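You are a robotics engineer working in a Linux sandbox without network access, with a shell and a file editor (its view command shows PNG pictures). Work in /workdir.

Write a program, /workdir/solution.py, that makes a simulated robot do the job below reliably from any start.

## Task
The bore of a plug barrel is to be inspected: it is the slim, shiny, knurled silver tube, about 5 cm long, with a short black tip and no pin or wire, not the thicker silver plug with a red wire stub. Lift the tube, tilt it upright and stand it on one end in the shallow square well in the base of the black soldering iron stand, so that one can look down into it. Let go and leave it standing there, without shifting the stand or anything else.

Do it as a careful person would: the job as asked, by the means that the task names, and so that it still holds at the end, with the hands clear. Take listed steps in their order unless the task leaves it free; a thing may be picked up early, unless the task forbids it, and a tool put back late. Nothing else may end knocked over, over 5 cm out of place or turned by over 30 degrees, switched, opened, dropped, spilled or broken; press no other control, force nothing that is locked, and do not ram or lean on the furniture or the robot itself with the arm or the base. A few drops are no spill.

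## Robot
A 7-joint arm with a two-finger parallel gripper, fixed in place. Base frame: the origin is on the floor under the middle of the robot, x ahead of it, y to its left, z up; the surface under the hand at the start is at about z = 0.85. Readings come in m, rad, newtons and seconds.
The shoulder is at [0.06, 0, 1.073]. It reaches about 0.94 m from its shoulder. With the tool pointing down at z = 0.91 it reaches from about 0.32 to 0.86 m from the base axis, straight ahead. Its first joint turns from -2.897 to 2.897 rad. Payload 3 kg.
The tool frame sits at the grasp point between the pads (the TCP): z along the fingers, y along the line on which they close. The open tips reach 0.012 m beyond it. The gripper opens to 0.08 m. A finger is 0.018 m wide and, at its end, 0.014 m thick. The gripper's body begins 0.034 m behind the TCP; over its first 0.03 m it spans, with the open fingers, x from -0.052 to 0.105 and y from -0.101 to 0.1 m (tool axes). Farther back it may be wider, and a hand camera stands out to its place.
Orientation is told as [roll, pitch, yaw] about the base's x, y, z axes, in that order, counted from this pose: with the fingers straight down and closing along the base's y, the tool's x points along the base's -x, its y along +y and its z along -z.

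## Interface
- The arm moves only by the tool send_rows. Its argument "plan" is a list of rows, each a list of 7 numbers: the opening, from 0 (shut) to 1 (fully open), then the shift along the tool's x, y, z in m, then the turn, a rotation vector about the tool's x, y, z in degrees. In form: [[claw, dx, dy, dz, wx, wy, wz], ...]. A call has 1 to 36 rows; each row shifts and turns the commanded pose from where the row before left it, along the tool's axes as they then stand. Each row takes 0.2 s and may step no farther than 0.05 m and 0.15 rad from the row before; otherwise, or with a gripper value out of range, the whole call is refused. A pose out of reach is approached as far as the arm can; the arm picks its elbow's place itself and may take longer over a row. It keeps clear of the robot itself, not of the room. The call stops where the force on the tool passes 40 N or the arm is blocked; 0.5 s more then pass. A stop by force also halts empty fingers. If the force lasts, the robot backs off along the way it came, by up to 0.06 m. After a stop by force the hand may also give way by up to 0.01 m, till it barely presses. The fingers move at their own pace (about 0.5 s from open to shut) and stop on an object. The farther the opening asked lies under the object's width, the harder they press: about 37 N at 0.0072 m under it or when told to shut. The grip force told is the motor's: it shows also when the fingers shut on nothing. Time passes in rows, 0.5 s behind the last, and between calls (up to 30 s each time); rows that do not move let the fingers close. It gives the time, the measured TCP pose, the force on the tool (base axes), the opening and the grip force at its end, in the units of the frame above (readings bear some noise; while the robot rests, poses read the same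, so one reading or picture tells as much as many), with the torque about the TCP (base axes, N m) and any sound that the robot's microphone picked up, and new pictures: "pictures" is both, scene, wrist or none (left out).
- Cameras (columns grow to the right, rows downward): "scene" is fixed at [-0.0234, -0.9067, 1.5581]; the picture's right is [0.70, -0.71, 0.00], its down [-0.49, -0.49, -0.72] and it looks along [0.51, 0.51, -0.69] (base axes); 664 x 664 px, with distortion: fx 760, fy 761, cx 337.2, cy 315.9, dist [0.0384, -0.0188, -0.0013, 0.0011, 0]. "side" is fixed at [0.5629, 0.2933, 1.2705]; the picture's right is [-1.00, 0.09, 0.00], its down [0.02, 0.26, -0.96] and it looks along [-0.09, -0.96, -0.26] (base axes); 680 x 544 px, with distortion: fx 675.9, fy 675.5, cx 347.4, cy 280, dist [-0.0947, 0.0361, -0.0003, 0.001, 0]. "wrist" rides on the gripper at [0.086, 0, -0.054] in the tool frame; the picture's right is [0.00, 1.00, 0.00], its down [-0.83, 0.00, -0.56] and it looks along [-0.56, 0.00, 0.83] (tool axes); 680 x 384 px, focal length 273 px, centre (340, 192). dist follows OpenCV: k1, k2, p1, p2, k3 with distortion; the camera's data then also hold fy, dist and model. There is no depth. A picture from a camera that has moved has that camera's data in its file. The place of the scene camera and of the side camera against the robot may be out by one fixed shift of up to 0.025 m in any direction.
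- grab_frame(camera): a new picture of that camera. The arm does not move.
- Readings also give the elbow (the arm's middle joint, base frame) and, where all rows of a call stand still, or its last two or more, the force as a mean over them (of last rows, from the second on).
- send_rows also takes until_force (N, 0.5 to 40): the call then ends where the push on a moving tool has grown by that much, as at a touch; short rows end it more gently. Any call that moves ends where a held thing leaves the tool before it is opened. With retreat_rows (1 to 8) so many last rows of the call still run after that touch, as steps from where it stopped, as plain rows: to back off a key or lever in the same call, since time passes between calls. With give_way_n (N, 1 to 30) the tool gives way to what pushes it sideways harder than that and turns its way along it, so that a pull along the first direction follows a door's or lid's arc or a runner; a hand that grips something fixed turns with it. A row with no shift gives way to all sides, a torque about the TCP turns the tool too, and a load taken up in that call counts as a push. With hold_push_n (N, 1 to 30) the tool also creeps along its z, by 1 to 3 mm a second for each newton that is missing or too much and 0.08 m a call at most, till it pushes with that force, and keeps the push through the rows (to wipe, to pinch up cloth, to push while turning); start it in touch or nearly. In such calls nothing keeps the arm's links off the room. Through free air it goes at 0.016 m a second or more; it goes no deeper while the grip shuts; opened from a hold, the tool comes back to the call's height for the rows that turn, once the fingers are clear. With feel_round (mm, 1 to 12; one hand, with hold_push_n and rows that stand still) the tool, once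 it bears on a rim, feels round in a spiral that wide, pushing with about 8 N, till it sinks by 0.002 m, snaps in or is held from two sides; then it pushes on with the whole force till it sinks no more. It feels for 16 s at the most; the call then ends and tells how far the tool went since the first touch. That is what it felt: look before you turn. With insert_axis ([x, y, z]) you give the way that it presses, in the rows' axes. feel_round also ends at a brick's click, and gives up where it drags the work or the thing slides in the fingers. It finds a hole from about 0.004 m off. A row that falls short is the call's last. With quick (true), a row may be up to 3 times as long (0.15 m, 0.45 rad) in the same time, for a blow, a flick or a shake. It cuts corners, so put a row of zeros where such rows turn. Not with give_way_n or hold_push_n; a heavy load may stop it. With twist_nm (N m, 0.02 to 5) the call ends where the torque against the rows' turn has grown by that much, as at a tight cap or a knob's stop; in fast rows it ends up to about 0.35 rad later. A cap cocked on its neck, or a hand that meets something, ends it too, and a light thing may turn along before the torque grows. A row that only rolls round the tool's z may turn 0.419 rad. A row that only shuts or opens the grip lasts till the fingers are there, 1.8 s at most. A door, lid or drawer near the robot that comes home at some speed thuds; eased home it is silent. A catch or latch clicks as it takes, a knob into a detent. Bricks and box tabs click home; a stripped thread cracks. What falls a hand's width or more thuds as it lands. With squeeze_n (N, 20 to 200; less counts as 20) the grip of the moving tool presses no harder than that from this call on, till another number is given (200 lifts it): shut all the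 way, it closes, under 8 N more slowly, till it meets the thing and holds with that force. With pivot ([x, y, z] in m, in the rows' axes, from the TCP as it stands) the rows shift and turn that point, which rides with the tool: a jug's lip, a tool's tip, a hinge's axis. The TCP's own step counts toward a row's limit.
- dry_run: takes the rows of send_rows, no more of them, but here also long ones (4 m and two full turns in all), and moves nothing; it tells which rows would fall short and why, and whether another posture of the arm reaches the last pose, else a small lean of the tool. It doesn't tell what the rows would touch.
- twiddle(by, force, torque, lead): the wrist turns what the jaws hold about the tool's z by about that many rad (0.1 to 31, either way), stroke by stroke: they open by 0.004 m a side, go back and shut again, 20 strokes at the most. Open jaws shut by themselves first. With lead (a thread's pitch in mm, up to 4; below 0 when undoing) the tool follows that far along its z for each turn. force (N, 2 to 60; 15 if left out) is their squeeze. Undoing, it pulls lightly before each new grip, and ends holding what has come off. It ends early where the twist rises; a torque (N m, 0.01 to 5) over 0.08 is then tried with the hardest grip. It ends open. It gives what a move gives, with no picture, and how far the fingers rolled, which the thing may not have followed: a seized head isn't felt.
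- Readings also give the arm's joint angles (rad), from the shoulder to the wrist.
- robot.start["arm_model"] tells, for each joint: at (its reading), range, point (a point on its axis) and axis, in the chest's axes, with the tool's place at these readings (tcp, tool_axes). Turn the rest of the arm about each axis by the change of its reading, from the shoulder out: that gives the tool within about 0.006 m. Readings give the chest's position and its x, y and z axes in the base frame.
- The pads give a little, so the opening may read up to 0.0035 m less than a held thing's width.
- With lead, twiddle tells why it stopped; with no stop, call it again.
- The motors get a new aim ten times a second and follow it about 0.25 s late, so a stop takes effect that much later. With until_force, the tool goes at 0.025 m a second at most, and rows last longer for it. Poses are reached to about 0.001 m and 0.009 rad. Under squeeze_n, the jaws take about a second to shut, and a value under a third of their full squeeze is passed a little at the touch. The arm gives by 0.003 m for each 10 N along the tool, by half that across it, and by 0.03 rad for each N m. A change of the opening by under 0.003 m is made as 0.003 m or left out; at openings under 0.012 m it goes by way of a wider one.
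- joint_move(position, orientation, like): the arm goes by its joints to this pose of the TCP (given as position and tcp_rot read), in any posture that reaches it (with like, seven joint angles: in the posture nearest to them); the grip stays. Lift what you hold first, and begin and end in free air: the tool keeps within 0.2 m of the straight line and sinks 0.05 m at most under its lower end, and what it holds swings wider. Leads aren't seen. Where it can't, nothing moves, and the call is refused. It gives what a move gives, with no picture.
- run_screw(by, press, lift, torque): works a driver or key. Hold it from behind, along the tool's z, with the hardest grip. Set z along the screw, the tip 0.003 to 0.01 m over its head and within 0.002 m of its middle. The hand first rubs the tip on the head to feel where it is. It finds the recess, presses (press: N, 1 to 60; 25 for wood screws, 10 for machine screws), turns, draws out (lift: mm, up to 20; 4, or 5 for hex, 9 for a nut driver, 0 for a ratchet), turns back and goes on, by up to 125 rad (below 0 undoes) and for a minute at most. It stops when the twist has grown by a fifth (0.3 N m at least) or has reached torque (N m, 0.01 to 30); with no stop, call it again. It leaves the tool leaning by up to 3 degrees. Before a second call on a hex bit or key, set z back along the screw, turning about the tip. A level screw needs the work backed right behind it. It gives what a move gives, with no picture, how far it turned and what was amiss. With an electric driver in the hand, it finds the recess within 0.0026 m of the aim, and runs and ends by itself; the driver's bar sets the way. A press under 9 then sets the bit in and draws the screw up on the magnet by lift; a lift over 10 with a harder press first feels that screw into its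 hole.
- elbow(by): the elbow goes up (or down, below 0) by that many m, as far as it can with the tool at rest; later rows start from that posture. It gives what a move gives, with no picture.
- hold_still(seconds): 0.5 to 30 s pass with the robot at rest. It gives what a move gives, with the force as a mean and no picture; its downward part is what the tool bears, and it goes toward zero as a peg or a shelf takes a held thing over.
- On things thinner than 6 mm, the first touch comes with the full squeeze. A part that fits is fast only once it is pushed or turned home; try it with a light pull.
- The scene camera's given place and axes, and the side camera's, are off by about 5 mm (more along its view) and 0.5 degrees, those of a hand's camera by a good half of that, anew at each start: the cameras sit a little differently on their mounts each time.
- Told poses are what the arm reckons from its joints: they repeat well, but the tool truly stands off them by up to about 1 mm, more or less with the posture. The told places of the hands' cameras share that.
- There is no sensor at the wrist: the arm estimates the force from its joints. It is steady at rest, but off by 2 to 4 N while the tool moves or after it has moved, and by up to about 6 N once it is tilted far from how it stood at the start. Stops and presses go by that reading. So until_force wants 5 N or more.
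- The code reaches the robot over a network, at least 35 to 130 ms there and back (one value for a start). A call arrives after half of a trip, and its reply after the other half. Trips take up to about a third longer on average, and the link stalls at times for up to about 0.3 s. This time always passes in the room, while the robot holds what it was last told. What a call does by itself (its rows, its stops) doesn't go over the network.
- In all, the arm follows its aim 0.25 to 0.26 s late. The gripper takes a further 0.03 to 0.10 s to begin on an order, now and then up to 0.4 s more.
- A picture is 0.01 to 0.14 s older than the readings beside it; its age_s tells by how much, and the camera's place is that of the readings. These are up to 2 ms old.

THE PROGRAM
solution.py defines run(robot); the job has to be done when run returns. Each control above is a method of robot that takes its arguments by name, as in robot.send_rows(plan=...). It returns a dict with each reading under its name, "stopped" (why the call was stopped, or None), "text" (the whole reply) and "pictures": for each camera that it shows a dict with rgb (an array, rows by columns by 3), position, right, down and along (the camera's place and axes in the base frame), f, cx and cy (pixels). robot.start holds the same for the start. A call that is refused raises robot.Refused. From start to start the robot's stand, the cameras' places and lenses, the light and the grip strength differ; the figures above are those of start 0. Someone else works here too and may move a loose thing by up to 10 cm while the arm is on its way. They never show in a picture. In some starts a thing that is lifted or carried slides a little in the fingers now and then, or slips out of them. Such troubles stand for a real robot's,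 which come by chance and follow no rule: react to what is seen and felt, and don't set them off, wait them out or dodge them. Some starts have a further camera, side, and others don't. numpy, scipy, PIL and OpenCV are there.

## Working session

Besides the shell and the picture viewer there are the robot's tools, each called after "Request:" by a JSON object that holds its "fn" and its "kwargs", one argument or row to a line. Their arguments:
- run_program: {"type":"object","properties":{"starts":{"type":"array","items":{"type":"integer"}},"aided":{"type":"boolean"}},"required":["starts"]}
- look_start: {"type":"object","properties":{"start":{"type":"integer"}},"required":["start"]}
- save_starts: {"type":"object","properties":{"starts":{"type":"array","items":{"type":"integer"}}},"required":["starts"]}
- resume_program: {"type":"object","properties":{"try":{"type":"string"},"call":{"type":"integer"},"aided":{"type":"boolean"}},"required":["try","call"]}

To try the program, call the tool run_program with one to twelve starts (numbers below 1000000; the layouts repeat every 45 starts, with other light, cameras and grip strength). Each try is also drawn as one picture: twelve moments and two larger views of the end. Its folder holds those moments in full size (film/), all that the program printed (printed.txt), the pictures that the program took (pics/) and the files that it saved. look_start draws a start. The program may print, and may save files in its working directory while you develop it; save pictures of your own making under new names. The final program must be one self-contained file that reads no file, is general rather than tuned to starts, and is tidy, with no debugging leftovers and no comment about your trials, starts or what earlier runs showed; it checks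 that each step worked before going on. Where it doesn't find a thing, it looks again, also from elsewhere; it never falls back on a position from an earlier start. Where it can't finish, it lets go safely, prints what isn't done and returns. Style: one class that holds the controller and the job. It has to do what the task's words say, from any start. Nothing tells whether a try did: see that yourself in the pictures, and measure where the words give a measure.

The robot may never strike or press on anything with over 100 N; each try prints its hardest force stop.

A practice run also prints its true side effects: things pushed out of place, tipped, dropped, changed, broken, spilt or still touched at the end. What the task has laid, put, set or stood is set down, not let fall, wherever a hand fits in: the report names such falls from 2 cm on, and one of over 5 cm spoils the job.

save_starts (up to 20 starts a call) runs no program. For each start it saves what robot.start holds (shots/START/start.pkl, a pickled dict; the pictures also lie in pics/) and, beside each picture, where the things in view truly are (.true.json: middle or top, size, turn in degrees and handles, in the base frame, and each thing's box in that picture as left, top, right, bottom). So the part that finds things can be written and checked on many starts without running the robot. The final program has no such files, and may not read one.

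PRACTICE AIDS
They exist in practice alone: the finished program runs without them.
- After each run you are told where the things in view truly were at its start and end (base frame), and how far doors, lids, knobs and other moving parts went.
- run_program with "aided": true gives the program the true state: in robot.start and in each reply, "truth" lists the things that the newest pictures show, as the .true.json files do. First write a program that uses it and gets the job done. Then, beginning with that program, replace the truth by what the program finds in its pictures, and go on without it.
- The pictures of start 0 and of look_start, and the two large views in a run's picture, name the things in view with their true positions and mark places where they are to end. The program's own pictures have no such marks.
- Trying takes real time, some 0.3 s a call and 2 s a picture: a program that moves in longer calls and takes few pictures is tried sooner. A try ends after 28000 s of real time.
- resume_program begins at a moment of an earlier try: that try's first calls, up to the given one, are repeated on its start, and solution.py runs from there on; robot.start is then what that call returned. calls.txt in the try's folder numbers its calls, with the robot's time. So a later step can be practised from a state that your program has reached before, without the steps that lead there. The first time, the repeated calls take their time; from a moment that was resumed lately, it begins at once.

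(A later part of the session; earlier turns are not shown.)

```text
truly, at the start (base frame, m): knurled plug barrel middle [0.825, 0.136, 0.857], turned 131.0 degrees; iron stand sponge well top [0.768, -0.226, 0.861], turned -148.0 degrees; usb plug middle [0.579, 0.121, 0.854], turned 52.0 degrees; pliers arm middle [0.627, 0.238, 0.854], turned to -0.0 degrees (shut 0.0, open 30.0); usb lead middle [0.644, 0.16, 0.853]; long-nose pliers middle [0.651, 0.254, 0.854], turned -90.0 degrees; soldering iron middle [0.661, 0.235, 0.871], turned 137.0 degrees; small clear bag middle [0.647, 0.103, 0.85], its own corners [[0.615, 0.151, 0.85], [0.617, 0.055, 0.85], [0.679, 0.056, 0.85], [0.676, 0.152, 0.85]], 100% lying open; mini usb plug middle [0.605, 0.037, 0.854], turned -16.0 degrees; recorder file key middle [0.698, 0.076, 0.879], slid to -0.0 (shut 0.0, open 0.001); recorder power key middle [0.692, 0.066, 0.879], slid to -0.0 (shut 0.0, open 0.001); recorder mark key middle [0.704, 0.087, 0.879], slid to -0.0 (shut 0.0, open 0.001); recorder erase key middle [0.711, 0.097, 0.88], slid to -0.0 (shut 0.0, open 0.001); ferrite bead middle [0.707, 0.152, 0.858], turned -49.0 degrees; recorder gain plus key middle [0.711, 0.068, 0.879], slid to -0.0 (shut 0.0, open 0.001); recorder gain minus key middle [0.706, 0.058, 0.879], slid to -0.0 (shut 0.0, open 0.001)
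truly, at the end (base frame, m): knurled plug barrel middle [0.776, -0.22, 0.885], turned -6.0 degrees; iron stand sponge well top [0.768, -0.226, 0.861], turned -148.0 degrees; soldering iron cord middle [0.701, -0.194, 0.857]; soldering iron stand middle [0.804, -0.203, 0.906], turned -148.0 degrees; new brass piezo disc middle [0.505, -0.33, 0.85], turned -90.0 degrees; clear plastic tub middle [0.722, -0.08, 0.879], turned -90.0 degrees; jack plug of the blue cable middle [0.862, -0.336, 0.857], turned -112.0 degrees; taped red lead middle [0.721, -0.079, 0.862], turned -90.0 degrees; string of hot glue middle [0.781, -0.102, 0.851], turned -90.0 degrees; amplifier power key middle [0.702, -0.521, 0.895], slid to -0.0 (shut 0.0, open 0.001); amplifier gain knob middle [0.732, -0.522, 0.903], turned to 0.0 degrees (shut 0.0, open 270.0); blue microphone cable middle [0.874, -0.165, 0.854]; brass tip cleaner middle [0.525, -0.46, 0.859], turned -90.0 degrees; tip cleaner tray middle [0.525, -0.46, 0.854], turned -90.0 degrees; small jack plug middle [0.608, -0.034, 0.855], turned -97.0 degrees; taped splice middle [0.833, -0.071, 0.853], turned -90.0 degrees
truly, parts that move: pliers arm turns from 0 (shut) to 30 (open) degrees: -0 at the start, -0 to -0 on the way, -0 at the end; recorder file key slides from 0 (shut) to 1 (open) mm: -0 at the start, -0 to -0 on the way, -0 at the end; recorder power key slides from 0 (shut) to 1 (open) mm: -0 at the start, -0 to -0 on the way, -0 at the end; recorder mark key slides from 0 (shut) to 1 (open) mm: -0 at the start, -0 to -0 on the way, -0 at the end; recorder erase key slides from 0 (shut) to 1 (open) mm: -0 at the start, -0 to -0 on the way, -0 at the end; recorder gain plus key slides from 0 (shut) to 1 (open)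 mm: -0 at the start, -0 to -0 on the way, -0 at the end; recorder gain minus key slides from 0 (shut) to 1 (open) mm: -0 at the start, -0 to -0 on the way, -0 at the end; recorder play key slides from 0 (shut) to 1 (open) mm: -0 at the start, -0 to -0 on the way, -0 at the end
.952]} in hand [-13.2   0.5  17. ]
go [ 0.6832 -0.279   0.941 ] err [-0.9 -0.4 -0.8] [-0.15  0.25 -0.22] None q [-0.051, 0.592, -0.635, 1.894, 1.719, 1.187, 0.894] F [-2.3, 2.2, 0.6] w 0.0126 t 31.5
front 14 {'name': 'knurled plug barrel', 'centre': [0.69, -0.275, 0.921], 'size': [0.014, 0.014, 0.048], 'yaw': -7.0, 'tilt': 179, 'foot_top_z': [0.897, 0.945]} in hand [-12.7   0.3  16.9]
go [ 0.768 -0.226  0.941] err [0.1 0.3 0.4] [-0.06 -0.16 -0.08] None q [0.017, 0.703, -0.572, 1.705, 1.798, 1.079, 1.0] F [-2.7, 3.3, 3.2] w 0.0126 t 32.8
over 15 {'name': 'knurled plug barrel', 'centre': [0.776, -0.22, 0.922], 'size': [0.014, 0.014, 0.048], 'yaw': -6.0, 'tilt': 178, 'foot_top_z': [0.898, 0.946]} in hand [-12.6  -0.7  17.7]
go [ 0.768 -0.226  0.916] err [ 0.5  0.4 -1.4] [0.09 0.27 0.41] None q [-0.003, 0.75, -0.55, 1.686, 1.815, 1.087, 0.974] F [-0.8, 2.7, 1.2] w 0.0126 t 33.9
over 17 {'name': 'knurled plug barrel', 'centre': [0.776, -0.221, 0.895], 'size': [0.014, 0.014, 0.048], 'yaw': -6.0, 'tilt': 179, 'foot_top_z': [0.871, 0.92]} in hand [-13.1   0.2  17. ]
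go [ 0.768 -0.226  0.891] err [ 0.1  0.7 13.4] [ 0.06 -0.09  0.12] stopped in row 8: the force on the tool changed by as much as was asked; the commanded pose now lies on the row's line, as far along as the tool got q [-0.014, 0.766, -0.538, 1.684, 1.838, 1.082, 0.949] F [-1.0, 1.4, 2.5] w 0.0126 t 36.2
touch 18 {'name': 'knurled plug barrel', 'centre': [0.776, -0.221, 0.885], 'size': [0.014, 0.014, 0.048], 'yaw': -6.0, 'tilt': 178, 'foot_top_z': [0.861, 0.909]} in hand [-12.9   0.6  17. ]
grip 0.0354 0.2 [-1.0, 1.3, 1.8] None
open 20 {'name': 'knurled plug barrel', 'centre': [0.776, -0.22, 0.885], 'size': [0.014, 0.014, 0.048], 'yaw': -6.0, 'tilt': 180, 'foot_top_z': [0.861, 0.909]} in hand [-12.7  -0.3  17.5]
go [ 0.7307 -0.2487  0.9279] err [ 0.2 -0.2 -0.2] [ 0.06 -0.09  0.12] None q [-0.033, 0.668, -0.571, 1.791, 1.778, 1.124, 0.929] F [-1.4, 1.8, 0.5] w 0.0354 t 39.1
back 21 {'name': 'knurled plug barrel', 'centre': [0.776, -0.22, 0.885], 'size': [0.014, 0.014, 0.048], 'yaw': -6.0, 'tilt': 180, 'foot_top_z': [0.861, 0.909]} in hand [-12.7  -0.5  67.3]
go [ 0.6782 -0.2814  1.0007] err [-0.5  0.6 -1.2] [ 0.14  0.23 -0.11] None q [-0.042, 0.468, -0.648, 1.911, 1.616, 1.164, 0.986] F [-2.1, 2.2, 1.1] w 0.0354 t 40.4
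back 22 {'name': 'knurled plug barrel', 'centre': [0.776, -0.22, 0.885], 'size': [0.014, 0.014, 0.048], 'yaw': -6.0, 'tilt': 180, 'foot_top_z': [0.861, 0.909]} in hand [-46.5   0.8 155.9]

start 6: the program ran to its end; ended at 43 s after 47 calls; force stops 0; side effects: xlr plug was pushed out of place; picture: runs/007_start6/film.png
truly, at the start (base frame, m): knurled plug barrel middle [0.644, -0.522, 0.857], turned 86.0 degrees; iron stand sponge well top [0.349, -0.738, 0.861], turned 167.0 degrees; usb plug middle [0.459, -0.359, 0.854], turned 7.0 degrees; mini usb plug middle [0.419, -0.437, 0.854], turned -61.0 degrees; small jack plug middle [0.371, -0.489, 0.855], turned -141.0 degrees; small clear bag middle [0.495, -0.419, 0.85], its own corners [[0.506, -0.363, 0.85], [0.44, -0.433, 0.85], [0.485, -0.475, 0.85], [0.551, -0.406, 0.85]], 100% lying open; usb lead middle [0.533, -0.377, 0.853]; recorder power key middle [0.501, -0.477, 0.879], slid to -0.0 (shut 0.0, open 0.001); pliers arm middle [0.577, -0.31, 0.854], turned to -0.0 degrees (shut 0.0, open 30.0); recorder file key middle [0.512, -0.475, 0.879], slid to -0.0 (shut 0.0, open 0.001); recorder mark key middle [0.524, -0.472, 0.879], slid to -0.0 (shut 0.0, open 0.001); recorder gain minus key middle [0.505, -0.493, 0.879], slid to -0.0 (shut 0.0, open 0.001); recorder erase key middle [0.536, -0.469, 0.88], slid to -0.0 (shut 0.0, open 0.001); recorder gain plus key middle [0.516, -0.49, 0.879], slid to -0.0 (shut 0.0, open 0.001); pocket audio recorder middle [0.519, -0.476, 0.866], turned 13.0 degrees; usb lead end middle [0.5, -0.478, 0.854]
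truly, at the end (base frame, m): knurled plug barrel middle [0.359, -0.741, 0.885], turned -13.0 degrees; iron stand sponge well top [0.349, -0.738, 0.861], turned 167.0 degrees; soldering iron cord middle [0.31, -0.68, 0.856]; soldering iron stand middle [0.39, -0.748, 0.906], turned 167.0 degrees; new brass piezo disc middle [0.089, -0.626, 0.85], turned -135.0 degrees; clear plastic tub middle [0.419, -0.602, 0.879], turned -135.0 degrees; jack plug of the blue cable middle [0.337, -0.882, 0.857], turned -157.0 degrees; taped red lead middle [0.419, -0.601, 0.862], turned -135.0 degrees; string of hot glue middle [0.445, -0.66, 0.851], turned -135.0 degrees; amplifier gain knob middle [0.113, -0.922, 0.903], turned to 0.0 degrees (shut 0.0, open 270.0); blue microphone cable middle [0.466, -0.77, 0.854]; brass tip cleaner middle [0.011, -0.732, 0.859], turned -135.0 degrees; tip cleaner tray middle [0.011, -0.732, 0.854], turned -135.0 degrees; small jack plug middle [0.371, -0.489, 0.855], turned -141.0 degrees; taped splice middle [0.503, -0.674, 0.853], turned -135.0 degrees; test amplifier middle [0.096, -0.944, 0.873], turned -135.0 degrees
truly, parts that move: recorder power key slides from 0 (shut) to 1 (open) mm: -0 at the start, -0 to -0 on the way, -0 at the end; pliers arm turns from 0 (shut) to 30 (open) degrees: -0 at the start, -0 to -0 on the way, -0 at the end; recorder file key slides from 0 (shut) to 1 (open) mm: -0 at the start, -0 to -0 on the way, -0 at the end; recorder mark key slides from 0 (shut) to 1 (open) mm: -0 at the start, -0 to -0 on the way, -0 at the end; recorder gain minus key slides from 0 (shut) to 1 (open) mm: -0 at the start, -0 to -0 on the way, -0 at the end; recorder erase key slides from 0 (shut) to 1 (open) mm: -0 at the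 start, -0 to -0 on the way, -0 at the end; recorder gain plus key slides from 0 (shut) to 1 (open) mm: -0 at the start, -0 to -0 on the way, -0 at the end; recorder play key slides from 0 (shut) to 1 (open) mm: -0 at the start, -0 to -0 on the way, -0 at the end
 [-13.3   0.4  17.6]
go [ 0.2516 -0.7155  0.941 ] err [ 0.  -0.4 -0.7] [ 0.38 -0.26  0.2 ] None q [-0.967, 0.822, -0.705, 1.585, 1.737, 1.365, 1.002] F [-1.7, 2.2, -0.7] w 0.0125 t 34.2
front 14 {'name': 'knurled plug barrel', 'centre': [0.261, -0.718, 0.919], 'size': [0.014, 0.014, 0.048], 'yaw': -13.0, 'tilt': 179, 'foot_top_z': [0.895, 0.944]} in hand [-14.3   0.1  18.5]
go [ 0.349 -0.738  0.941] err [-1.2  0.1 -0.1] [-0.21 -0.06 -0.17] None q [-0.897, 0.909, -0.66, 1.419, 1.799, 1.232, 1.11] F [-1.7, 1.6, 0.4] w 0.0125 t 35.5
over 15 {'name': 'knurled plug barrel', 'centre': [0.357, -0.74, 0.92], 'size': [0.014, 0.014, 0.048], 'yaw': -13.0, 'tilt': 179, 'foot_top_z': [0.896, 0.944]} in hand [-14.1  -0.1  18.1]
go [ 0.349 -0.738  0.916] err [ 0.3 -0.6  0.8] [-0.12  0.09  0.05] None q [-0.913, 0.949, -0.637, 1.398, 1.815, 1.223, 1.086] F [-1.3, 1.3, 0.0] w 0.0125 t 36.6
over 17 {'name': 'knurled plug barrel', 'centre': [0.359, -0.741, 0.896], 'size': [0.014, 0.014, 0.048], 'yaw': -13.0, 'tilt': 180, 'foot_top_z': [0.872, 0.92]} in hand [-13.7   0.1  18.6]
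go [ 0.349 -0.738  0.891] err [ 0.3 -0.5 14.6] [-0.08  0.26 -0.06] stopped in row 8: the force on the tool changed by as much as was asked; the commanded pose now lies on the row's line, as far along as the tool got q [-0.92, 0.967, -0.627, 1.391, 1.82, 1.22, 1.075] F [-1.5, 0.4, 0.5] w 0.0125 t 38.9
touch 18 {'name': 'knurled plug barrel', 'centre': [0.358, -0.741, 0.885], 'size': [0.014, 0.014, 0.048], 'yaw': -13.0, 'tilt': 179, 'foot_top_z': [0.861, 0.909]} in hand [-13.9   0.4  17.7]
grip 0.0346 0.0 [-1.2, 0.4, -0.2] None
open 20 {'name': 'knurled plug barrel', 'centre': [0.359, -0.741, 0.885], 'size': [0.014, 0.014, 0.048], 'yaw': -13.0, 'tilt': 180, 'foot_top_z': [0.861, 0.909]} in hand [-13.4   0.4  18.5]
go [ 0.3064 -0.7285  0.929 ] err [0.3 0.6 0.6] [-0.08  0.26 -0.06] None q [-0.937, 0.874, -0.654, 1.499, 1.772, 1.274, 1.042] F [-1.0, 1.2, 0.5] w 0.0346 t 41.8
back 21 {'name': 'knurled plug barrel', 'centre': [0.359, -0.741, 0.885], 'size': [0.014, 0.014, 0.048], 'yaw': -13.0, 'tilt': 180, 'foot_top_z': [0.861, 0.909]} in hand [-13.8   0.8  68.6]
go [ 0.2462 -0.7146  1.0018] err [ 0.1  0.5 -1.5] [ 0.12 -0.32 -0.03] None q [-0.96, 0.71, -0.719, 1.606, 1.658, 1.358, 1.068] F [-0.5, 0.6, -0.1] w 0.0346 t 43.1
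back 22 {'name': 'knurled plug barrel', 'centre': [0.359, -0.741, 0.885], 'size': [0.014, 0.014, 0.048], 'yaw': -13.0, 'tilt': 180, 'foot_top_z': [0.861, 0.909]} in hand [-48.2   1.2 156.2]

start 7: the program ran to its end; ended at 45 s after 47 calls; force stops 0; side effects: none; picture: runs/007_start7/film.png
truly, at the start (base frame, m): knurled plug barrel middle [0.715, -0.452, 0.857], turned 86.0 degrees; iron stand sponge well top [0.419, -0.667, 0.861], turned 167.0 degrees; small jack plug middle [0.442, -0.419, 0.855], turned -141.0 degrees; new brass piezo disc middle [0.159, -0.555, 0.85], turned -135.0 degrees; mini usb plug middle [0.489, -0.366, 0.854], turned -61.0 degrees; usb plug middle [0.53, -0.289, 0.854], turned 7.0 degrees
truly, at the end (base frame, m): knurled plug barrel middle [0.429, -0.67, 0.885], turned -13.0 degrees; iron stand sponge well top [0.419, -0.667, 0.861], turned 167.0 degrees; soldering iron cord middle [0.381, -0.609, 0.856]; soldering iron stand middle [0.461, -0.677, 0.906], turned 167.0 degrees; new brass piezo disc middle [0.159, -0.555, 0.85], turned -135.0 degrees; clear plastic tub middle [0.49, -0.531, 0.879], turned -135.0 degrees; jack plug of the blue cable middle [0.408, -0.812, 0.857], turned -157.0 degrees; taped red lead middle [0.49, -0.53, 0.862], turned -135.0 degrees; string of hot glue middle [0.516, -0.589, 0.851], turned -135.0 degrees; amplifier power key middle [0.164, -0.829, 0.895], slid to -0.0 (shut 0.0, open 0.001); amplifier gain knob middle [0.184, -0.851, 0.903], turned to 0.0 degrees (shut 0.0, open 270.0); blue microphone cable middle [0.537, -0.699, 0.854]; brass tip cleaner middle [0.081, -0.661, 0.859], turned -135.0 degrees; tip cleaner tray middle [0.081, -0.661, 0.854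], turned -135.0 degrees; small jack plug middle [0.442, -0.419, 0.855], turned -141.0 degrees; taped splice middle [0.574, -0.603, 0.853], turned -135.0 degrees
truly, parts that move: recorder play key slides from 0 (shut) to 1 (open) mm: -0 at the start, -0 to -0 on the way, -0 at the end; recorder stop key slides from 0 (shut) to 1 (open) mm: -0 at the start, -0 to -0 on the way, -0 at the end; recorder erase key slides from 0 (shut) to 1 (open) mm: -0 at the start, -0 to -0 on the way, -0 at the end; recorder mark key slides from 0 (shut) to 1 (open) mm: -0 at the start, -0 to -0 on the way, -0 at the end; recorder record key slides from 0 (shut) to 1 (open) mm: -0 at the start, -0 to -0 on the way, -0 at the end; recorder gain plus key slides from 0 (shut) to 1 (open) mm: -0 at the start, -0 to -0 on the way, -0 at the end; recorder file key slides from 0 (shut) to 1 (open) mm: -0 at the start, -0 to -0 on the way, -0 at the end; recorder gain minus key slides from 0 (shut) to 1 (open) mm: -0 at the start, -0 to -0 on the way, -0 at the end
} in hand [-13.7  -0.6  19.7]
go [ 0.3216 -0.6445  0.941 ] err [-1.   0.1 -1. ] [ 0.2   0.25 -0.13] None q [-0.918, 0.583, -0.508, 1.852, 1.686, 1.115, 0.913] F [2.1, -0.4, 1.3] w 0.011 t 34.8
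front 14 {'name': 'knurled plug barrel', 'centre': [0.331, -0.647, 0.919], 'size': [0.014, 0.014, 0.048], 'yaw': -13.0, 'tilt': 177, 'foot_top_z': [0.895, 0.944]} in hand [-13.4   0.2  19.4]
go [ 0.419 -0.667  0.941] err [ 0.1 -0.2  0. ] [ 0.03  0.12 -0.38] None q [-0.855, 0.702, -0.436, 1.648, 1.745, 0.995, 1.023] F [1.4, -1.1, 0.2] w 0.011 t 36.2
over 15 {'name': 'knurled plug barrel', 'centre': [0.43, -0.67, 0.92], 'size': [0.014, 0.014, 0.048], 'yaw': -13.0, 'tilt': 178, 'foot_top_z': [0.896, 0.944]} in hand [-13.2   0.2  19.8]
go [ 0.419 -0.667  0.916] err [ 0.2 -0.6  0.1] [ 0.05 -0.01  0.23] None q [-0.873, 0.747, -0.419, 1.63, 1.768, 1.005, 0.988] F [1.4, -0.3, 2.2] w 0.011 t 37.4
over 17 {'name': 'knurled plug barrel', 'centre': [0.43, -0.671, 0.896], 'size': [0.014, 0.014, 0.048], 'yaw': -13.0, 'tilt': 178, 'foot_top_z': [0.871, 0.92]} in hand [-12.4   0.9  19.4]
go [ 0.419 -0.667  0.891] err [ 0.4 -0.3 14.5] [0.08 0.11 0.23] stopped in row 8: the force on the tool changed by as much as was asked; the commanded pose now lies on the row's line, as far along as the tool got q [-0.878, 0.766, -0.412, 1.623, 1.778, 1.004, 0.972] F [1.8, -1.0, 3.0] w 0.011 t 39.8
touch 18 {'name': 'knurled plug barrel', 'centre': [0.43, -0.67, 0.885], 'size': [0.014, 0.014, 0.048], 'yaw': -13.0, 'tilt': 178, 'foot_top_z': [0.861, 0.909]} in hand [-12.9   0.3  19.3]
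grip 0.0349 0.1 [2.1, -1.5, 2.2] None
open 20 {'name': 'knurled plug barrel', 'centre': [0.429, -0.67, 0.885], 'size': [0.014, 0.014, 0.048], 'yaw': -13.0, 'tilt': 180, 'foot_top_z': [0.861, 0.909]} in hand [-13.3   0.6  18.3]
go [ 0.3765 -0.6574  0.9289] err [ 0.2  0.1 -1. ] [-0.4  -0.32  0.1 ] None q [-0.902, 0.663, -0.44, 1.742, 1.742, 1.051, 0.935] F [2.1, -1.2, 2.1] w 0.0349 t 42.9
back 21 {'name': 'knurled plug barrel', 'centre': [0.429, -0.67, 0.885], 'size': [0.014, 0.014, 0.048], 'yaw': -13.0, 'tilt': 180, 'foot_top_z': [0.861, 0.909]} in hand [-13.1   0.5  67.6]
go [ 0.3163 -0.6435  1.0017] err [-0.4  0.6  0.7] [ 0.13  0.21 -0.46] None q [-0.913, 0.461, -0.515, 1.873, 1.592, 1.094, 1.009] F [2.4, -1.2, 1.2] w 0.0349 t 44.3
back 22 {'name': 'knurled plug barrel', 'centre': [0.429, -0.67, 0.885], 'size': [0.014, 0.014, 0.048], 'yaw': -13.0, 'tilt': 180, 'foot_top_z': [0.861, 0.909]} in hand [-48.4   0.2 158. ]

start 8: the program ran to its end; ended at 45 s after 47 calls; force stops 1, the hardest at 40 N; side effects: none; picture: runs/007_start8/film.png
truly, at the start (base frame, m): knurled plug barrel middle [0.679, -0.487, 0.857], turned 86.0 degrees; iron stand sponge well top [0.384, -0.703, 0.861], turned 167.0 degrees; pliers arm middle [0.612, -0.275, 0.854], turned to -0.0 degrees (shut 0.0, open 30.0); usb plug middle [0.495, -0.324, 0.854], turned 7.0 degrees; long-nose pliers middle [0.641, -0.281, 0.854], turned -135.0 degrees; usb lead middle [0.569, -0.342, 0.853]; soldering iron middle [0.633, -0.301, 0.871], turned 92.0 degrees; small clear bag middle [0.531, -0.384, 0.85], its own corners [[0.541, -0.328, 0.85], [0.475, -0.397, 0.85], [0.52, -0.44, 0.85], [0.586, -0.37, 0.85]], 100% lying open; ferrite bead middle [0.608, -0.392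, 0.858], turned -94.0 degrees; mini usb plug middle [0.454, -0.401, 0.854], turned -61.0 degrees; recorder gain plus key middle [0.551, -0.455, 0.879], slid to -0.0 (shut 0.0, open 0.001); pocket audio recorder middle [0.555, -0.441, 0.866], turned 13.0 degrees; bare jack plug middle [0.59, -0.413, 0.855], turned -90.0 degrees; recorder gain minus key middle [0.54, -0.457, 0.879], slid to -0.0 (shut 0.0, open 0.001); usb lead end middle [0.536, -0.443, 0.854]; recorder play key middle [0.577, -0.471, 0.88], slid to -0.0 (shut 0.0, open 0.001)
truly, at the end (base frame, m): knurled plug barrel middle [0.68, -0.487, 0.857], turned 172.0 degrees; iron stand sponge well top [0.384, -0.703, 0.861], turned 167.0 degrees; soldering iron cord middle [0.345, -0.645, 0.856]; soldering iron stand middle [0.425, -0.712, 0.906], turned 167.0 degrees; new brass piezo disc middle [0.124, -0.59, 0.85], turned -135.0 degrees; clear plastic tub middle [0.454, -0.567, 0.879], turned -135.0 degrees; jack plug of the blue cable middle [0.373, -0.847, 0.857], turned -157.0 degrees; taped red lead middle [0.455, -0.565, 0.862], turned -135.0 degrees; string of hot glue middle [0.481, -0.625, 0.851], turned -135.0 degrees; amplifier power key middle [0.128, -0.865, 0.895], slid to -0.0 (shut 0.0, open 0.001); amplifier gain knob middle [0.149, -0.887, 0.903], turned to 0.0 degrees (shut 0.0, open 270.0); blue microphone cable middle [0.502, -0.735, 0.854]; brass tip cleaner middle [0.046, -0.696, 0.859], turned -135.0 degrees; tip cleaner tray middle [0.046, -0.696, 0.854], turned -135.0 degrees; small jack plug middle [0.406, -0.454, 0.855], turned -141.0 degrees; taped splice middle [0.539, -0.639, 0.853], turned -135.0 degrees
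truly, parts that move: pliers arm turns from 0 (shut) to 30 (open) degrees: -0 at the start, -0 to -0 on the way, -0 at the end; recorder gain plus key slides from 0 (shut) to 1 (open) mm: -0 at the start, -0 to -0 on the way, -0 at the end; recorder gain minus key slides from 0 (shut) to 1 (open) mm: -0 at the start, -0 to -0 on the way, -0 at the end; recorder play key slides from 0 (shut) to 1 (open) mm: -0 at the start, -0 to -0 on the way, -0 at the end; recorder stop key slides from 0 (shut) to 1 (open) mm: -0 at the start, -0 to -0 on the way, -0 at the end; recorder record key slides from 0 (shut) to 1 (open) mm: -0 at the start, -0 to -0 on the way, -0 at the end; recorder erase key slides from 0 (shut) to 1 (open) mm: -0 at the start, -0 to -0 on the way, -0 at the end; recorder mark key slides from 0 (shut) to 1 (open) mm: -0 at the start, -0 to -0 on the way, -0 at the end
rled plug barrel', 'centre': [0.68, -0.487, 0.857], 'size': [0.014, 0.014, 0.048], 'yaw': 172.0, 'tilt': 90, 'foot_top_z': [0.85, 0.864]} in hand [ 46.2 282.2 276.8]
go [ 0.2866 -0.6805  0.941 ] err [ 0.   0.3 -0.3] [ 0.18 -0.27  0.47] None q [-0.815, 0.761, -0.773, 1.731, 1.784, 1.337, 0.963] F [-0.9, 0.3, -2.2] w 0.0 t 34.9
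front 14 {'name': 'knurled plug barrel', 'centre': [0.68, -0.487, 0.857], 'size': [0.014, 0.014, 0.048], 'yaw': 172.0, 'tilt': 90, 'foot_top_z': [0.85, 0.864]} in hand [  84.4 -273.6  342.3]
go [ 0.384 -0.703  0.941] err [-0.6 -0.6  0.3] [-0.1   0.15 -0.18] None q [-0.77, 0.848, -0.693, 1.546, 1.841, 1.189, 1.079] F [-1.0, 0.0, -3.2] w 0.0 t 36.2
over 15 {'name': 'knurled plug barrel', 'centre': [0.68, -0.487, 0.857], 'size': [0.014, 0.014, 0.048], 'yaw': 172.0, 'tilt': 90, 'foot_top_z': [0.85, 0.864]} in hand [  39.1 -278.7  250.6]
go [ 0.384 -0.703  0.916] err [-0.1 -0.4  0.8] [-0.23 -0.06 -0.1 ] None q [-0.771, 0.895, -0.693, 1.538, 1.883, 1.196, 1.047] F [0.0, 0.3, -1.9] w 0.0 t 37.2
over 17 {'name': 'knurled plug barrel', 'centre': [0.68, -0.487, 0.857], 'size': [0.014, 0.014, 0.048], 'yaw': 172.0, 'tilt': 90, 'foot_top_z': [0.85, 0.864]} in hand [  60.  -278.1  239. ]
go [ 0.384 -0.703  0.891] err [-0.8  0.3 -1.4] [ 0.09  0.4  -0.27] None q [-0.791, 0.937, -0.668, 1.522, 1.901, 1.189, 1.025] F [-1.4, 0.2, -1.8] w 0.0 t 40.5
touch 18 {'name': 'knurled plug barrel', 'centre': [0.68, -0.487, 0.857], 'size': [0.014, 0.014, 0.048], 'yaw': 172.0, 'tilt': 90, 'foot_top_z': [0.85, 0.864]} in hand [  85.2 -278.1  226.1]
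grip 0.035 0.2 [-0.9, 0.5, -2.7] None
open 20 {'name': 'knurled plug barrel', 'centre': [0.68, -0.487, 0.857], 'size': [0.014, 0.014, 0.048], 'yaw': 172.0, 'tilt': 90, 'foot_top_z': [0.85, 0.864]} in hand [  84.9 -277.5  226.6]
go [ 0.3404 -0.6927  0.9134] err [ 0.4 -0.4  0.1] [-0.21 -0.06 -0.28] None q [-0.806, 0.843, -0.698, 1.632, 1.852, 1.241, 0.984] F [1.0, 1.2, -2.5] w 0.035 t 43.4
back 21 {'name': 'knurled plug barrel', 'centre': [0.68, -0.487, 0.857], 'size': [0.014, 0.014, 0.048], 'yaw': 172.0, 'tilt': 90, 'foot_top_z': [0.85, 0.864]} in hand [  83.2 -278.7  275.9]
go [ 0.2802 -0.6788  0.9862] err [-0.7 -0.  -0.9] [ 0.22 -0.22  0.12] None q [-0.799, 0.677, -0.803, 1.749, 1.719, 1.335, 1.018] F [0.0, -0.7, -2.0] w 0.035 t 44.7
back 22 {'name': 'knurled plug barrel', 'centre': [0.68, -0.487, 0.857], 'size': [0.014, 0.014, 0.048], 'yaw': 172.0, 'tilt': 90, 'foot_top_z': [0.85, 0.864]} in hand [  47.7 -275.6  368. ]

start 9: the program ran to its end; ended at 43 s after 47 calls; force stops 0; side effects: none; picture: runs/007_start9/film.png
truly, at the start (base frame, m): knurled plug barrel middle [0.644, -0.522, 0.857], turned 86.0 degrees; iron stand sponge well top [0.348, -0.738, 0.861], turned 167.0 degrees; new brass piezo disc middle [0.088, -0.626, 0.85], turned -135.0 degrees; small jack plug middle [0.371, -0.489, 0.855], turned -142.0 degrees; mini usb plug middle [0.419, -0.437, 0.854], turned -61.0 degrees; soldering iron cord middle [0.31, -0.68, 0.856]; clear plastic tub middle [0.419, -0.602, 0.879], turned -135.0 degrees; taped red lead middle [0.419, -0.601, 0.862], turned -135.0 degrees; usb plug middle [0.459, -0.36, 0.854], turned 7.0 degrees; brass tip cleaner middle [0.011, -0.732, 0.859], turned -135.0 degrees; tip cleaner tray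 middle [0.011, -0.732, 0.854], turned -135.0 degrees; recorder power key middle [0.501, -0.477, 0.879], slid to -0.0 (shut 0.0, open 0.001); recorder gain minus key middle [0.505, -0.493, 0.879], slid to -0.0 (shut 0.0, open 0.001); thick black insulation offcut middle [0.469, -0.562, 0.852], turned -135.0 degrees; recorder file key middle [0.512, -0.475, 0.879], slid to -0.0 (shut 0.0, open 0.001)
truly, at the end (base frame, m): knurled plug barrel middle [0.357, -0.739, 0.885], turned -11.0 degrees; iron stand sponge well top [0.348, -0.738, 0.861], turned 167.0 degrees; soldering iron cord middle [0.31, -0.68, 0.856]; soldering iron stand middle [0.39, -0.748, 0.906], turned 167.0 degrees; new brass piezo disc middle [0.088, -0.626, 0.85], turned -135.0 degrees; clear plastic tub middle [0.419, -0.602, 0.879], turned -135.0 degrees; jack plug of the blue cable middle [0.337, -0.883, 0.857], turned -157.0 degrees; taped red lead middle [0.419, -0.601, 0.862], turned -135.0 degrees; string of hot glue middle [0.445, -0.66, 0.851], turned -135.0 degrees; amplifier gain knob middle [0.113, -0.922, 0.903], turned to 0.0 degrees (shut 0.0, open 270.0); blue microphone cable middle [0.466, -0.77, 0.854]; brass tip cleaner middle [0.011, -0.732, 0.859], turned -135.0 degrees; tip cleaner tray middle [0.011, -0.732, 0.854], turned -135.0 degrees; small jack plug middle [0.371, -0.489, 0.855], turned -142.0 degrees; taped splice middle [0.503, -0.674, 0.853], turned -135.0 degrees; test amplifier middle [0.095, -0.944, 0.873], turned -135.0 degrees
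truly, parts that move: recorder power key slides from 0 (shut) to 1 (open) mm: -0 at the start, -0 to -0 on the way, -0 at the end; recorder gain minus key slides from 0 (shut) to 1 (open) mm: -0 at the start, -0 to -0 on the way, -0 at the end; recorder file key slides from 0 (shut) to 1 (open) mm: -0 at the start, -0 to -0 on the way, -0 at the end; recorder play key slides from 0 (shut) to 1 (open) mm: -0 at the start, -0 to -0 on the way, -0 at the end; recorder stop key slides from 0 (shut) to 1 (open) mm: -0 at the start, -0 to -0 on the way, -0 at the end; recorder erase key slides from 0 (shut) to 1 (open) mm: -0 at the start, -0 to -0 on the way, -0 at the end; recorder mark key slides from 0 (shut) to 1 (open) mm: -0 at the start, -0 to -0 on the way, -0 at the end; recorder gain plus key slides from 0 (shut) to 1 (open) mm: -0 at the start, -0 to -0 on the way, -0 at the end
n hand [-11.5  -0.5  17.3]
go [ 0.2506 -0.7155  0.941 ] err [0.  0.3 0.6] [-0.08 -0.09 -0.03] None q [-1.14, 0.735, -0.459, 1.59, 1.593, 1.234, 0.984] F [-0.2, 0.2, 1.9] w 0.0126 t 33.4
front 14 {'name': 'knurled plug barrel', 'centre': [0.26, -0.717, 0.923], 'size': [0.014, 0.014, 0.048], 'yaw': -11.0, 'tilt': 179, 'foot_top_z': [0.899, 0.947]} in hand [-12.   -0.4  17.2]
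go [ 0.348 -0.738  0.941] err [ 0.6  0.  -0.2] [-0.1   0.03  0.1 ] None q [-1.068, 0.838, -0.398, 1.408, 1.63, 1.11, 1.096] F [-0.4, -0.2, 1.2] w 0.0126 t 34.7
over 15 {'name': 'knurled plug barrel', 'centre': [0.358, -0.74, 0.922], 'size': [0.014, 0.014, 0.048], 'yaw': -11.0, 'tilt': 179, 'foot_top_z': [0.898, 0.946]} in hand [-12.1  -0.2  17.3]
go [ 0.348 -0.738  0.916] err [-0.4 -0.6  0.5] [-0.14 -0.14 -0.01] None q [-1.082, 0.878, -0.38, 1.396, 1.651, 1.105, 1.065] F [-1.2, 1.3, 1.7] w 0.0126 t 35.7
over 17 {'name': 'knurled plug barrel', 'centre': [0.357, -0.74, 0.898], 'size': [0.014, 0.014, 0.048], 'yaw': -11.0, 'tilt': 179, 'foot_top_z': [0.874, 0.922]} in hand [-11.9  -0.8  17. ]
go [ 0.348 -0.738  0.891] err [-0.7  0.5 12.8] [-0.01  0.19  0.09] stopped in row 9: the force on the tool changed by as much as was asked; the commanded pose now lies on the row's line, as far along as the tool got q [-1.084, 0.897, -0.375, 1.391, 1.656, 1.1, 1.051] F [-0.2, 0.8, 3.5] w 0.0126 t 38.2
touch 18 {'name': 'knurled plug barrel', 'centre': [0.357, -0.739, 0.885], 'size': [0.014, 0.014, 0.048], 'yaw': -11.0, 'tilt': 179, 'foot_top_z': [0.861, 0.909]} in hand [-11.9  -0.7  17.5]
grip 0.0346 0.1 [0.2, 0.9, 3.1] None
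open 20 {'name': 'knurled plug barrel', 'centre': [0.357, -0.739, 0.885], 'size': [0.014, 0.014, 0.048], 'yaw': -11.0, 'tilt': 180, 'foot_top_z': [0.861, 0.909]} in hand [-11.9  -0.7  17.5]
go [ 0.3043 -0.7276  0.9273] err [0.1 0.5 0.1] [-0.04  0.19  0.04] None q [-1.112, 0.801, -0.401, 1.499, 1.618, 1.15, 1.025] F [-0.6, -0.2, 1.3] w 0.0346 t 41.1
back 21 {'name': 'knurled plug barrel', 'centre': [0.357, -0.739, 0.885], 'size': [0.014, 0.014, 0.048], 'yaw': -11.0, 'tilt': 180, 'foot_top_z': [0.861, 0.909]} in hand [-11.9  -0.3  67.6]
go [ 0.2441 -0.7137  1.0001] err [ 0.5  0.2 -0.1] [ 0.04 -0.3  -0.18] None q [-1.147, 0.632, -0.459, 1.609, 1.524, 1.239, 1.063] F [-1.0, 1.9, 2.3] w 0.0346 t 42.5
back 22 {'name': 'knurled plug barrel', 'centre': [0.357, -0.739, 0.885], 'size': [0.014, 0.014, 0.048], 'yaw': -11.0, 'tilt': 180, 'foot_top_z': [0.861, 0.909]} in hand [-48.2  -0.6 155.5]

start 10: the program ran to its end; ended at 41 s after 47 calls; force stops 0; side effects: xlr plug was pushed out of place; picture: runs/007_start10/film.png
truly, at the start (base frame, m): knurled plug barrel middle [0.715, -0.452, 0.857], turned 86.0 degrees; iron stand sponge well top [0.419, -0.667, 0.861], turned 167.0 degrees; small jack plug middle [0.442, -0.419, 0.855], turned -141.0 degrees; mini usb plug middle [0.489, -0.366, 0.854], turned -61.0 degrees; usb plug middle [0.53, -0.289, 0.854], turned 7.0 degrees; new brass piezo disc middle [0.159, -0.555, 0.85], turned -135.0 degrees; recorder power key middle [0.571, -0.407, 0.879], slid to -0.0 (shut 0.0, open 0.001); clear plastic tub middle [0.49, -0.531, 0.879], turned -135.0 degrees; recorder gain minus key middle [0.576, -0.422, 0.879], slid to -0.0 (shut 0.0, open 0.001); recorder file key middle [0.583, -0.404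, 0.879], slid to -0.0 (shut 0.0, open 0.001); small clear bag middle [0.566, -0.349, 0.85], its own corners [[0.577, -0.292, 0.85], [0.51, -0.362, 0.85], [0.555, -0.405, 0.85], [0.621, -0.335, 0.85]], 100% lying open
truly, at the end (base frame, m): knurled plug barrel middle [0.431, -0.67, 0.885], turned -16.0 degrees; iron stand sponge well top [0.419, -0.667, 0.861], turned 167.0 degrees; soldering iron cord middle [0.38, -0.609, 0.856]; soldering iron stand middle [0.461, -0.677, 0.906], turned 167.0 degrees; new brass piezo disc middle [0.159, -0.555, 0.85], turned -135.0 degrees; clear plastic tub middle [0.49, -0.531, 0.879], turned -135.0 degrees; jack plug of the blue cable middle [0.408, -0.812, 0.857], turned -157.0 degrees; taped red lead middle [0.49, -0.53, 0.862], turned -135.0 degrees; string of hot glue middle [0.516, -0.589, 0.851], turned -135.0 degrees; blue microphone cable middle [0.537, -0.699, 0.854]; brass tip cleaner middle [0.081, -0.661, 0.859], turned -135.0 degrees; tip cleaner tray middle [0.081, -0.661, 0.854], turned -135.0 degrees; small jack plug middle [0.442, -0.419, 0.855], turned -141.0 degrees; taped splice middle [0.574, -0.603, 0.853], turned -135.0 degrees; test amplifier middle [0.166, -0.873, 0.873], turned -135.0 degrees; twin lead middle [0.554, -0.524, 0.852]
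truly, parts that move: recorder power key slides from 0 (shut) to 1 (open) mm: -0 at the start, -0 to -0 on the way, -0 at the end; recorder gain minus key slides from 0 (shut) to 1 (open) mm: -0 at the start, -0 to -0 on the way, -0 at the end; recorder file key slides from 0 (shut) to 1 (open) mm: -0 at the start, -0 to -0 on the way, -0 at the end; recorder play key slides from 0 (shut) to 1 (open) mm: -0 at the start, -0 to -0 on the way, -0 at the end; recorder stop key slides from 0 (shut) to 1 (open) mm: -0 at the start, -0 to -0 on the way, -0 at the end; recorder erase key slides from 0 (shut) to 1 (open) mm: -0 at the start, -0 to -0 on the way, -0 at the end; recorder mark key slides from 0 (shut) to 1 (open) mm: -0 at the start, -0 to -0 on the way, -0 at the end; recorder record key slides from 0 (shut) to 1 (open) mm: -0 at the start, -0 to -0 on the way, -0 at the end
hand [-12.6  -0.2  19.9]
go [ 0.3216 -0.6445  0.941 ] err [ 0.2  0.2 -0.6] [0.08 0.11 0.29] None q [-0.695, 0.686, -0.791, 1.854, 1.81, 1.265, 0.932] F [-2.2, -0.1, -0.6] w 0.0109 t 32.2
front 14 {'name': 'knurled plug barrel', 'centre': [0.334, -0.647, 0.92], 'size': [0.014, 0.014, 0.048], 'yaw': -17.0, 'tilt': 179, 'foot_top_z': [0.895, 0.944]} in hand [-12.1  -0.   20.6]
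go [ 0.419 -0.667  0.941] err [ 0.8  0.5 -1.5] [-0.08  0.02 -0.25] None q [-0.658, 0.787, -0.702, 1.656, 1.881, 1.127, 1.045] F [0.3, 0.4, -0.6] w 0.0109 t 33.5
over 15 {'name': 'knurled plug barrel', 'centre': [0.431, -0.669, 0.919], 'size': [0.014, 0.014, 0.048], 'yaw': -17.0, 'tilt': 179, 'foot_top_z': [0.895, 0.943]} in hand [-12.7  -0.2  19.8]
go [ 0.419 -0.667  0.916] err [ 0.  -0.5  1. ] [-0.1  -0.09 -0.13] None q [-0.66, 0.836, -0.707, 1.644, 1.923, 1.145, 1.021] F [0.0, -0.8, -1.3] w 0.0109 t 34.5
over 17 {'name': 'knurled plug barrel', 'centre': [0.43, -0.67, 0.896], 'size': [0.014, 0.014, 0.048], 'yaw': -17.0, 'tilt': 179, 'foot_top_z': [0.872, 0.92]} in hand [-13.3  -0.1  19.8]
go [ 0.419 -0.667  0.891] err [ 0.3 -0.9 14.9] [-0.13 -0.08  0.22] stopped in row 8: the force on the tool changed by as much as was asked; the commanded pose now lies on the row's line, as far along as the tool got q [-0.674, 0.857, -0.693, 1.634, 1.93, 1.152, 1.007] F [-0.1, -0.5, 0.9] w 0.0109 t 36.8
touch 18 {'name': 'knurled plug barrel', 'centre': [0.431, -0.67, 0.885], 'size': [0.014, 0.014, 0.048], 'yaw': -16.0, 'tilt': 179, 'foot_top_z': [0.861, 0.909]} in hand [-12.9  -0.6  20.3]
grip 0.0351 0.1 [0.0, -0.7, 0.7] None
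open 20 {'name': 'knurled plug barrel', 'centre': [0.431, -0.67, 0.885], 'size': [0.014, 0.014, 0.048], 'yaw': -16.0, 'tilt': 180, 'foot_top_z': [0.861, 0.909]} in hand [-13.   -0.6  20.2]
go [ 0.3764 -0.658   0.9294] err [-0.4  0.2 -0.6] [0.34 0.04 0.11] None q [-0.682, 0.759, -0.73, 1.744, 1.866, 1.196, 0.986] F [1.8, 0.7, -0.9] w 0.0351 t 39.5
back 21 {'name': 'knurled plug barrel', 'centre': [0.431, -0.67, 0.885], 'size': [0.014, 0.014, 0.048], 'yaw': -16.0, 'tilt': 180, 'foot_top_z': [0.861, 0.909]} in hand [-12.1  -0.1  70.3]
go [ 0.3162 -0.6441  1.0022] err [ 0.5  0.2 -0. ] [ 0.18 -0.04 -0.03] None q [-0.651, 0.572, -0.846, 1.869, 1.719, 1.248, 1.019] F [2.0, 1.1, -0.9] w 0.0351 t 40.7
back 22 {'name': 'knurled plug barrel', 'centre': [0.431, -0.67, 0.885], 'size': [0.014, 0.014, 0.048], 'yaw': -16.0, 'tilt': 180, 'foot_top_z': [0.861, 0.909]} in hand [-48.4   0.  158.5]

start 11: the program ran to its end; ended at 43 s after 47 calls; force stops 0; side effects: xlr plug was pushed out of place; picture: runs/007_start11/film.png
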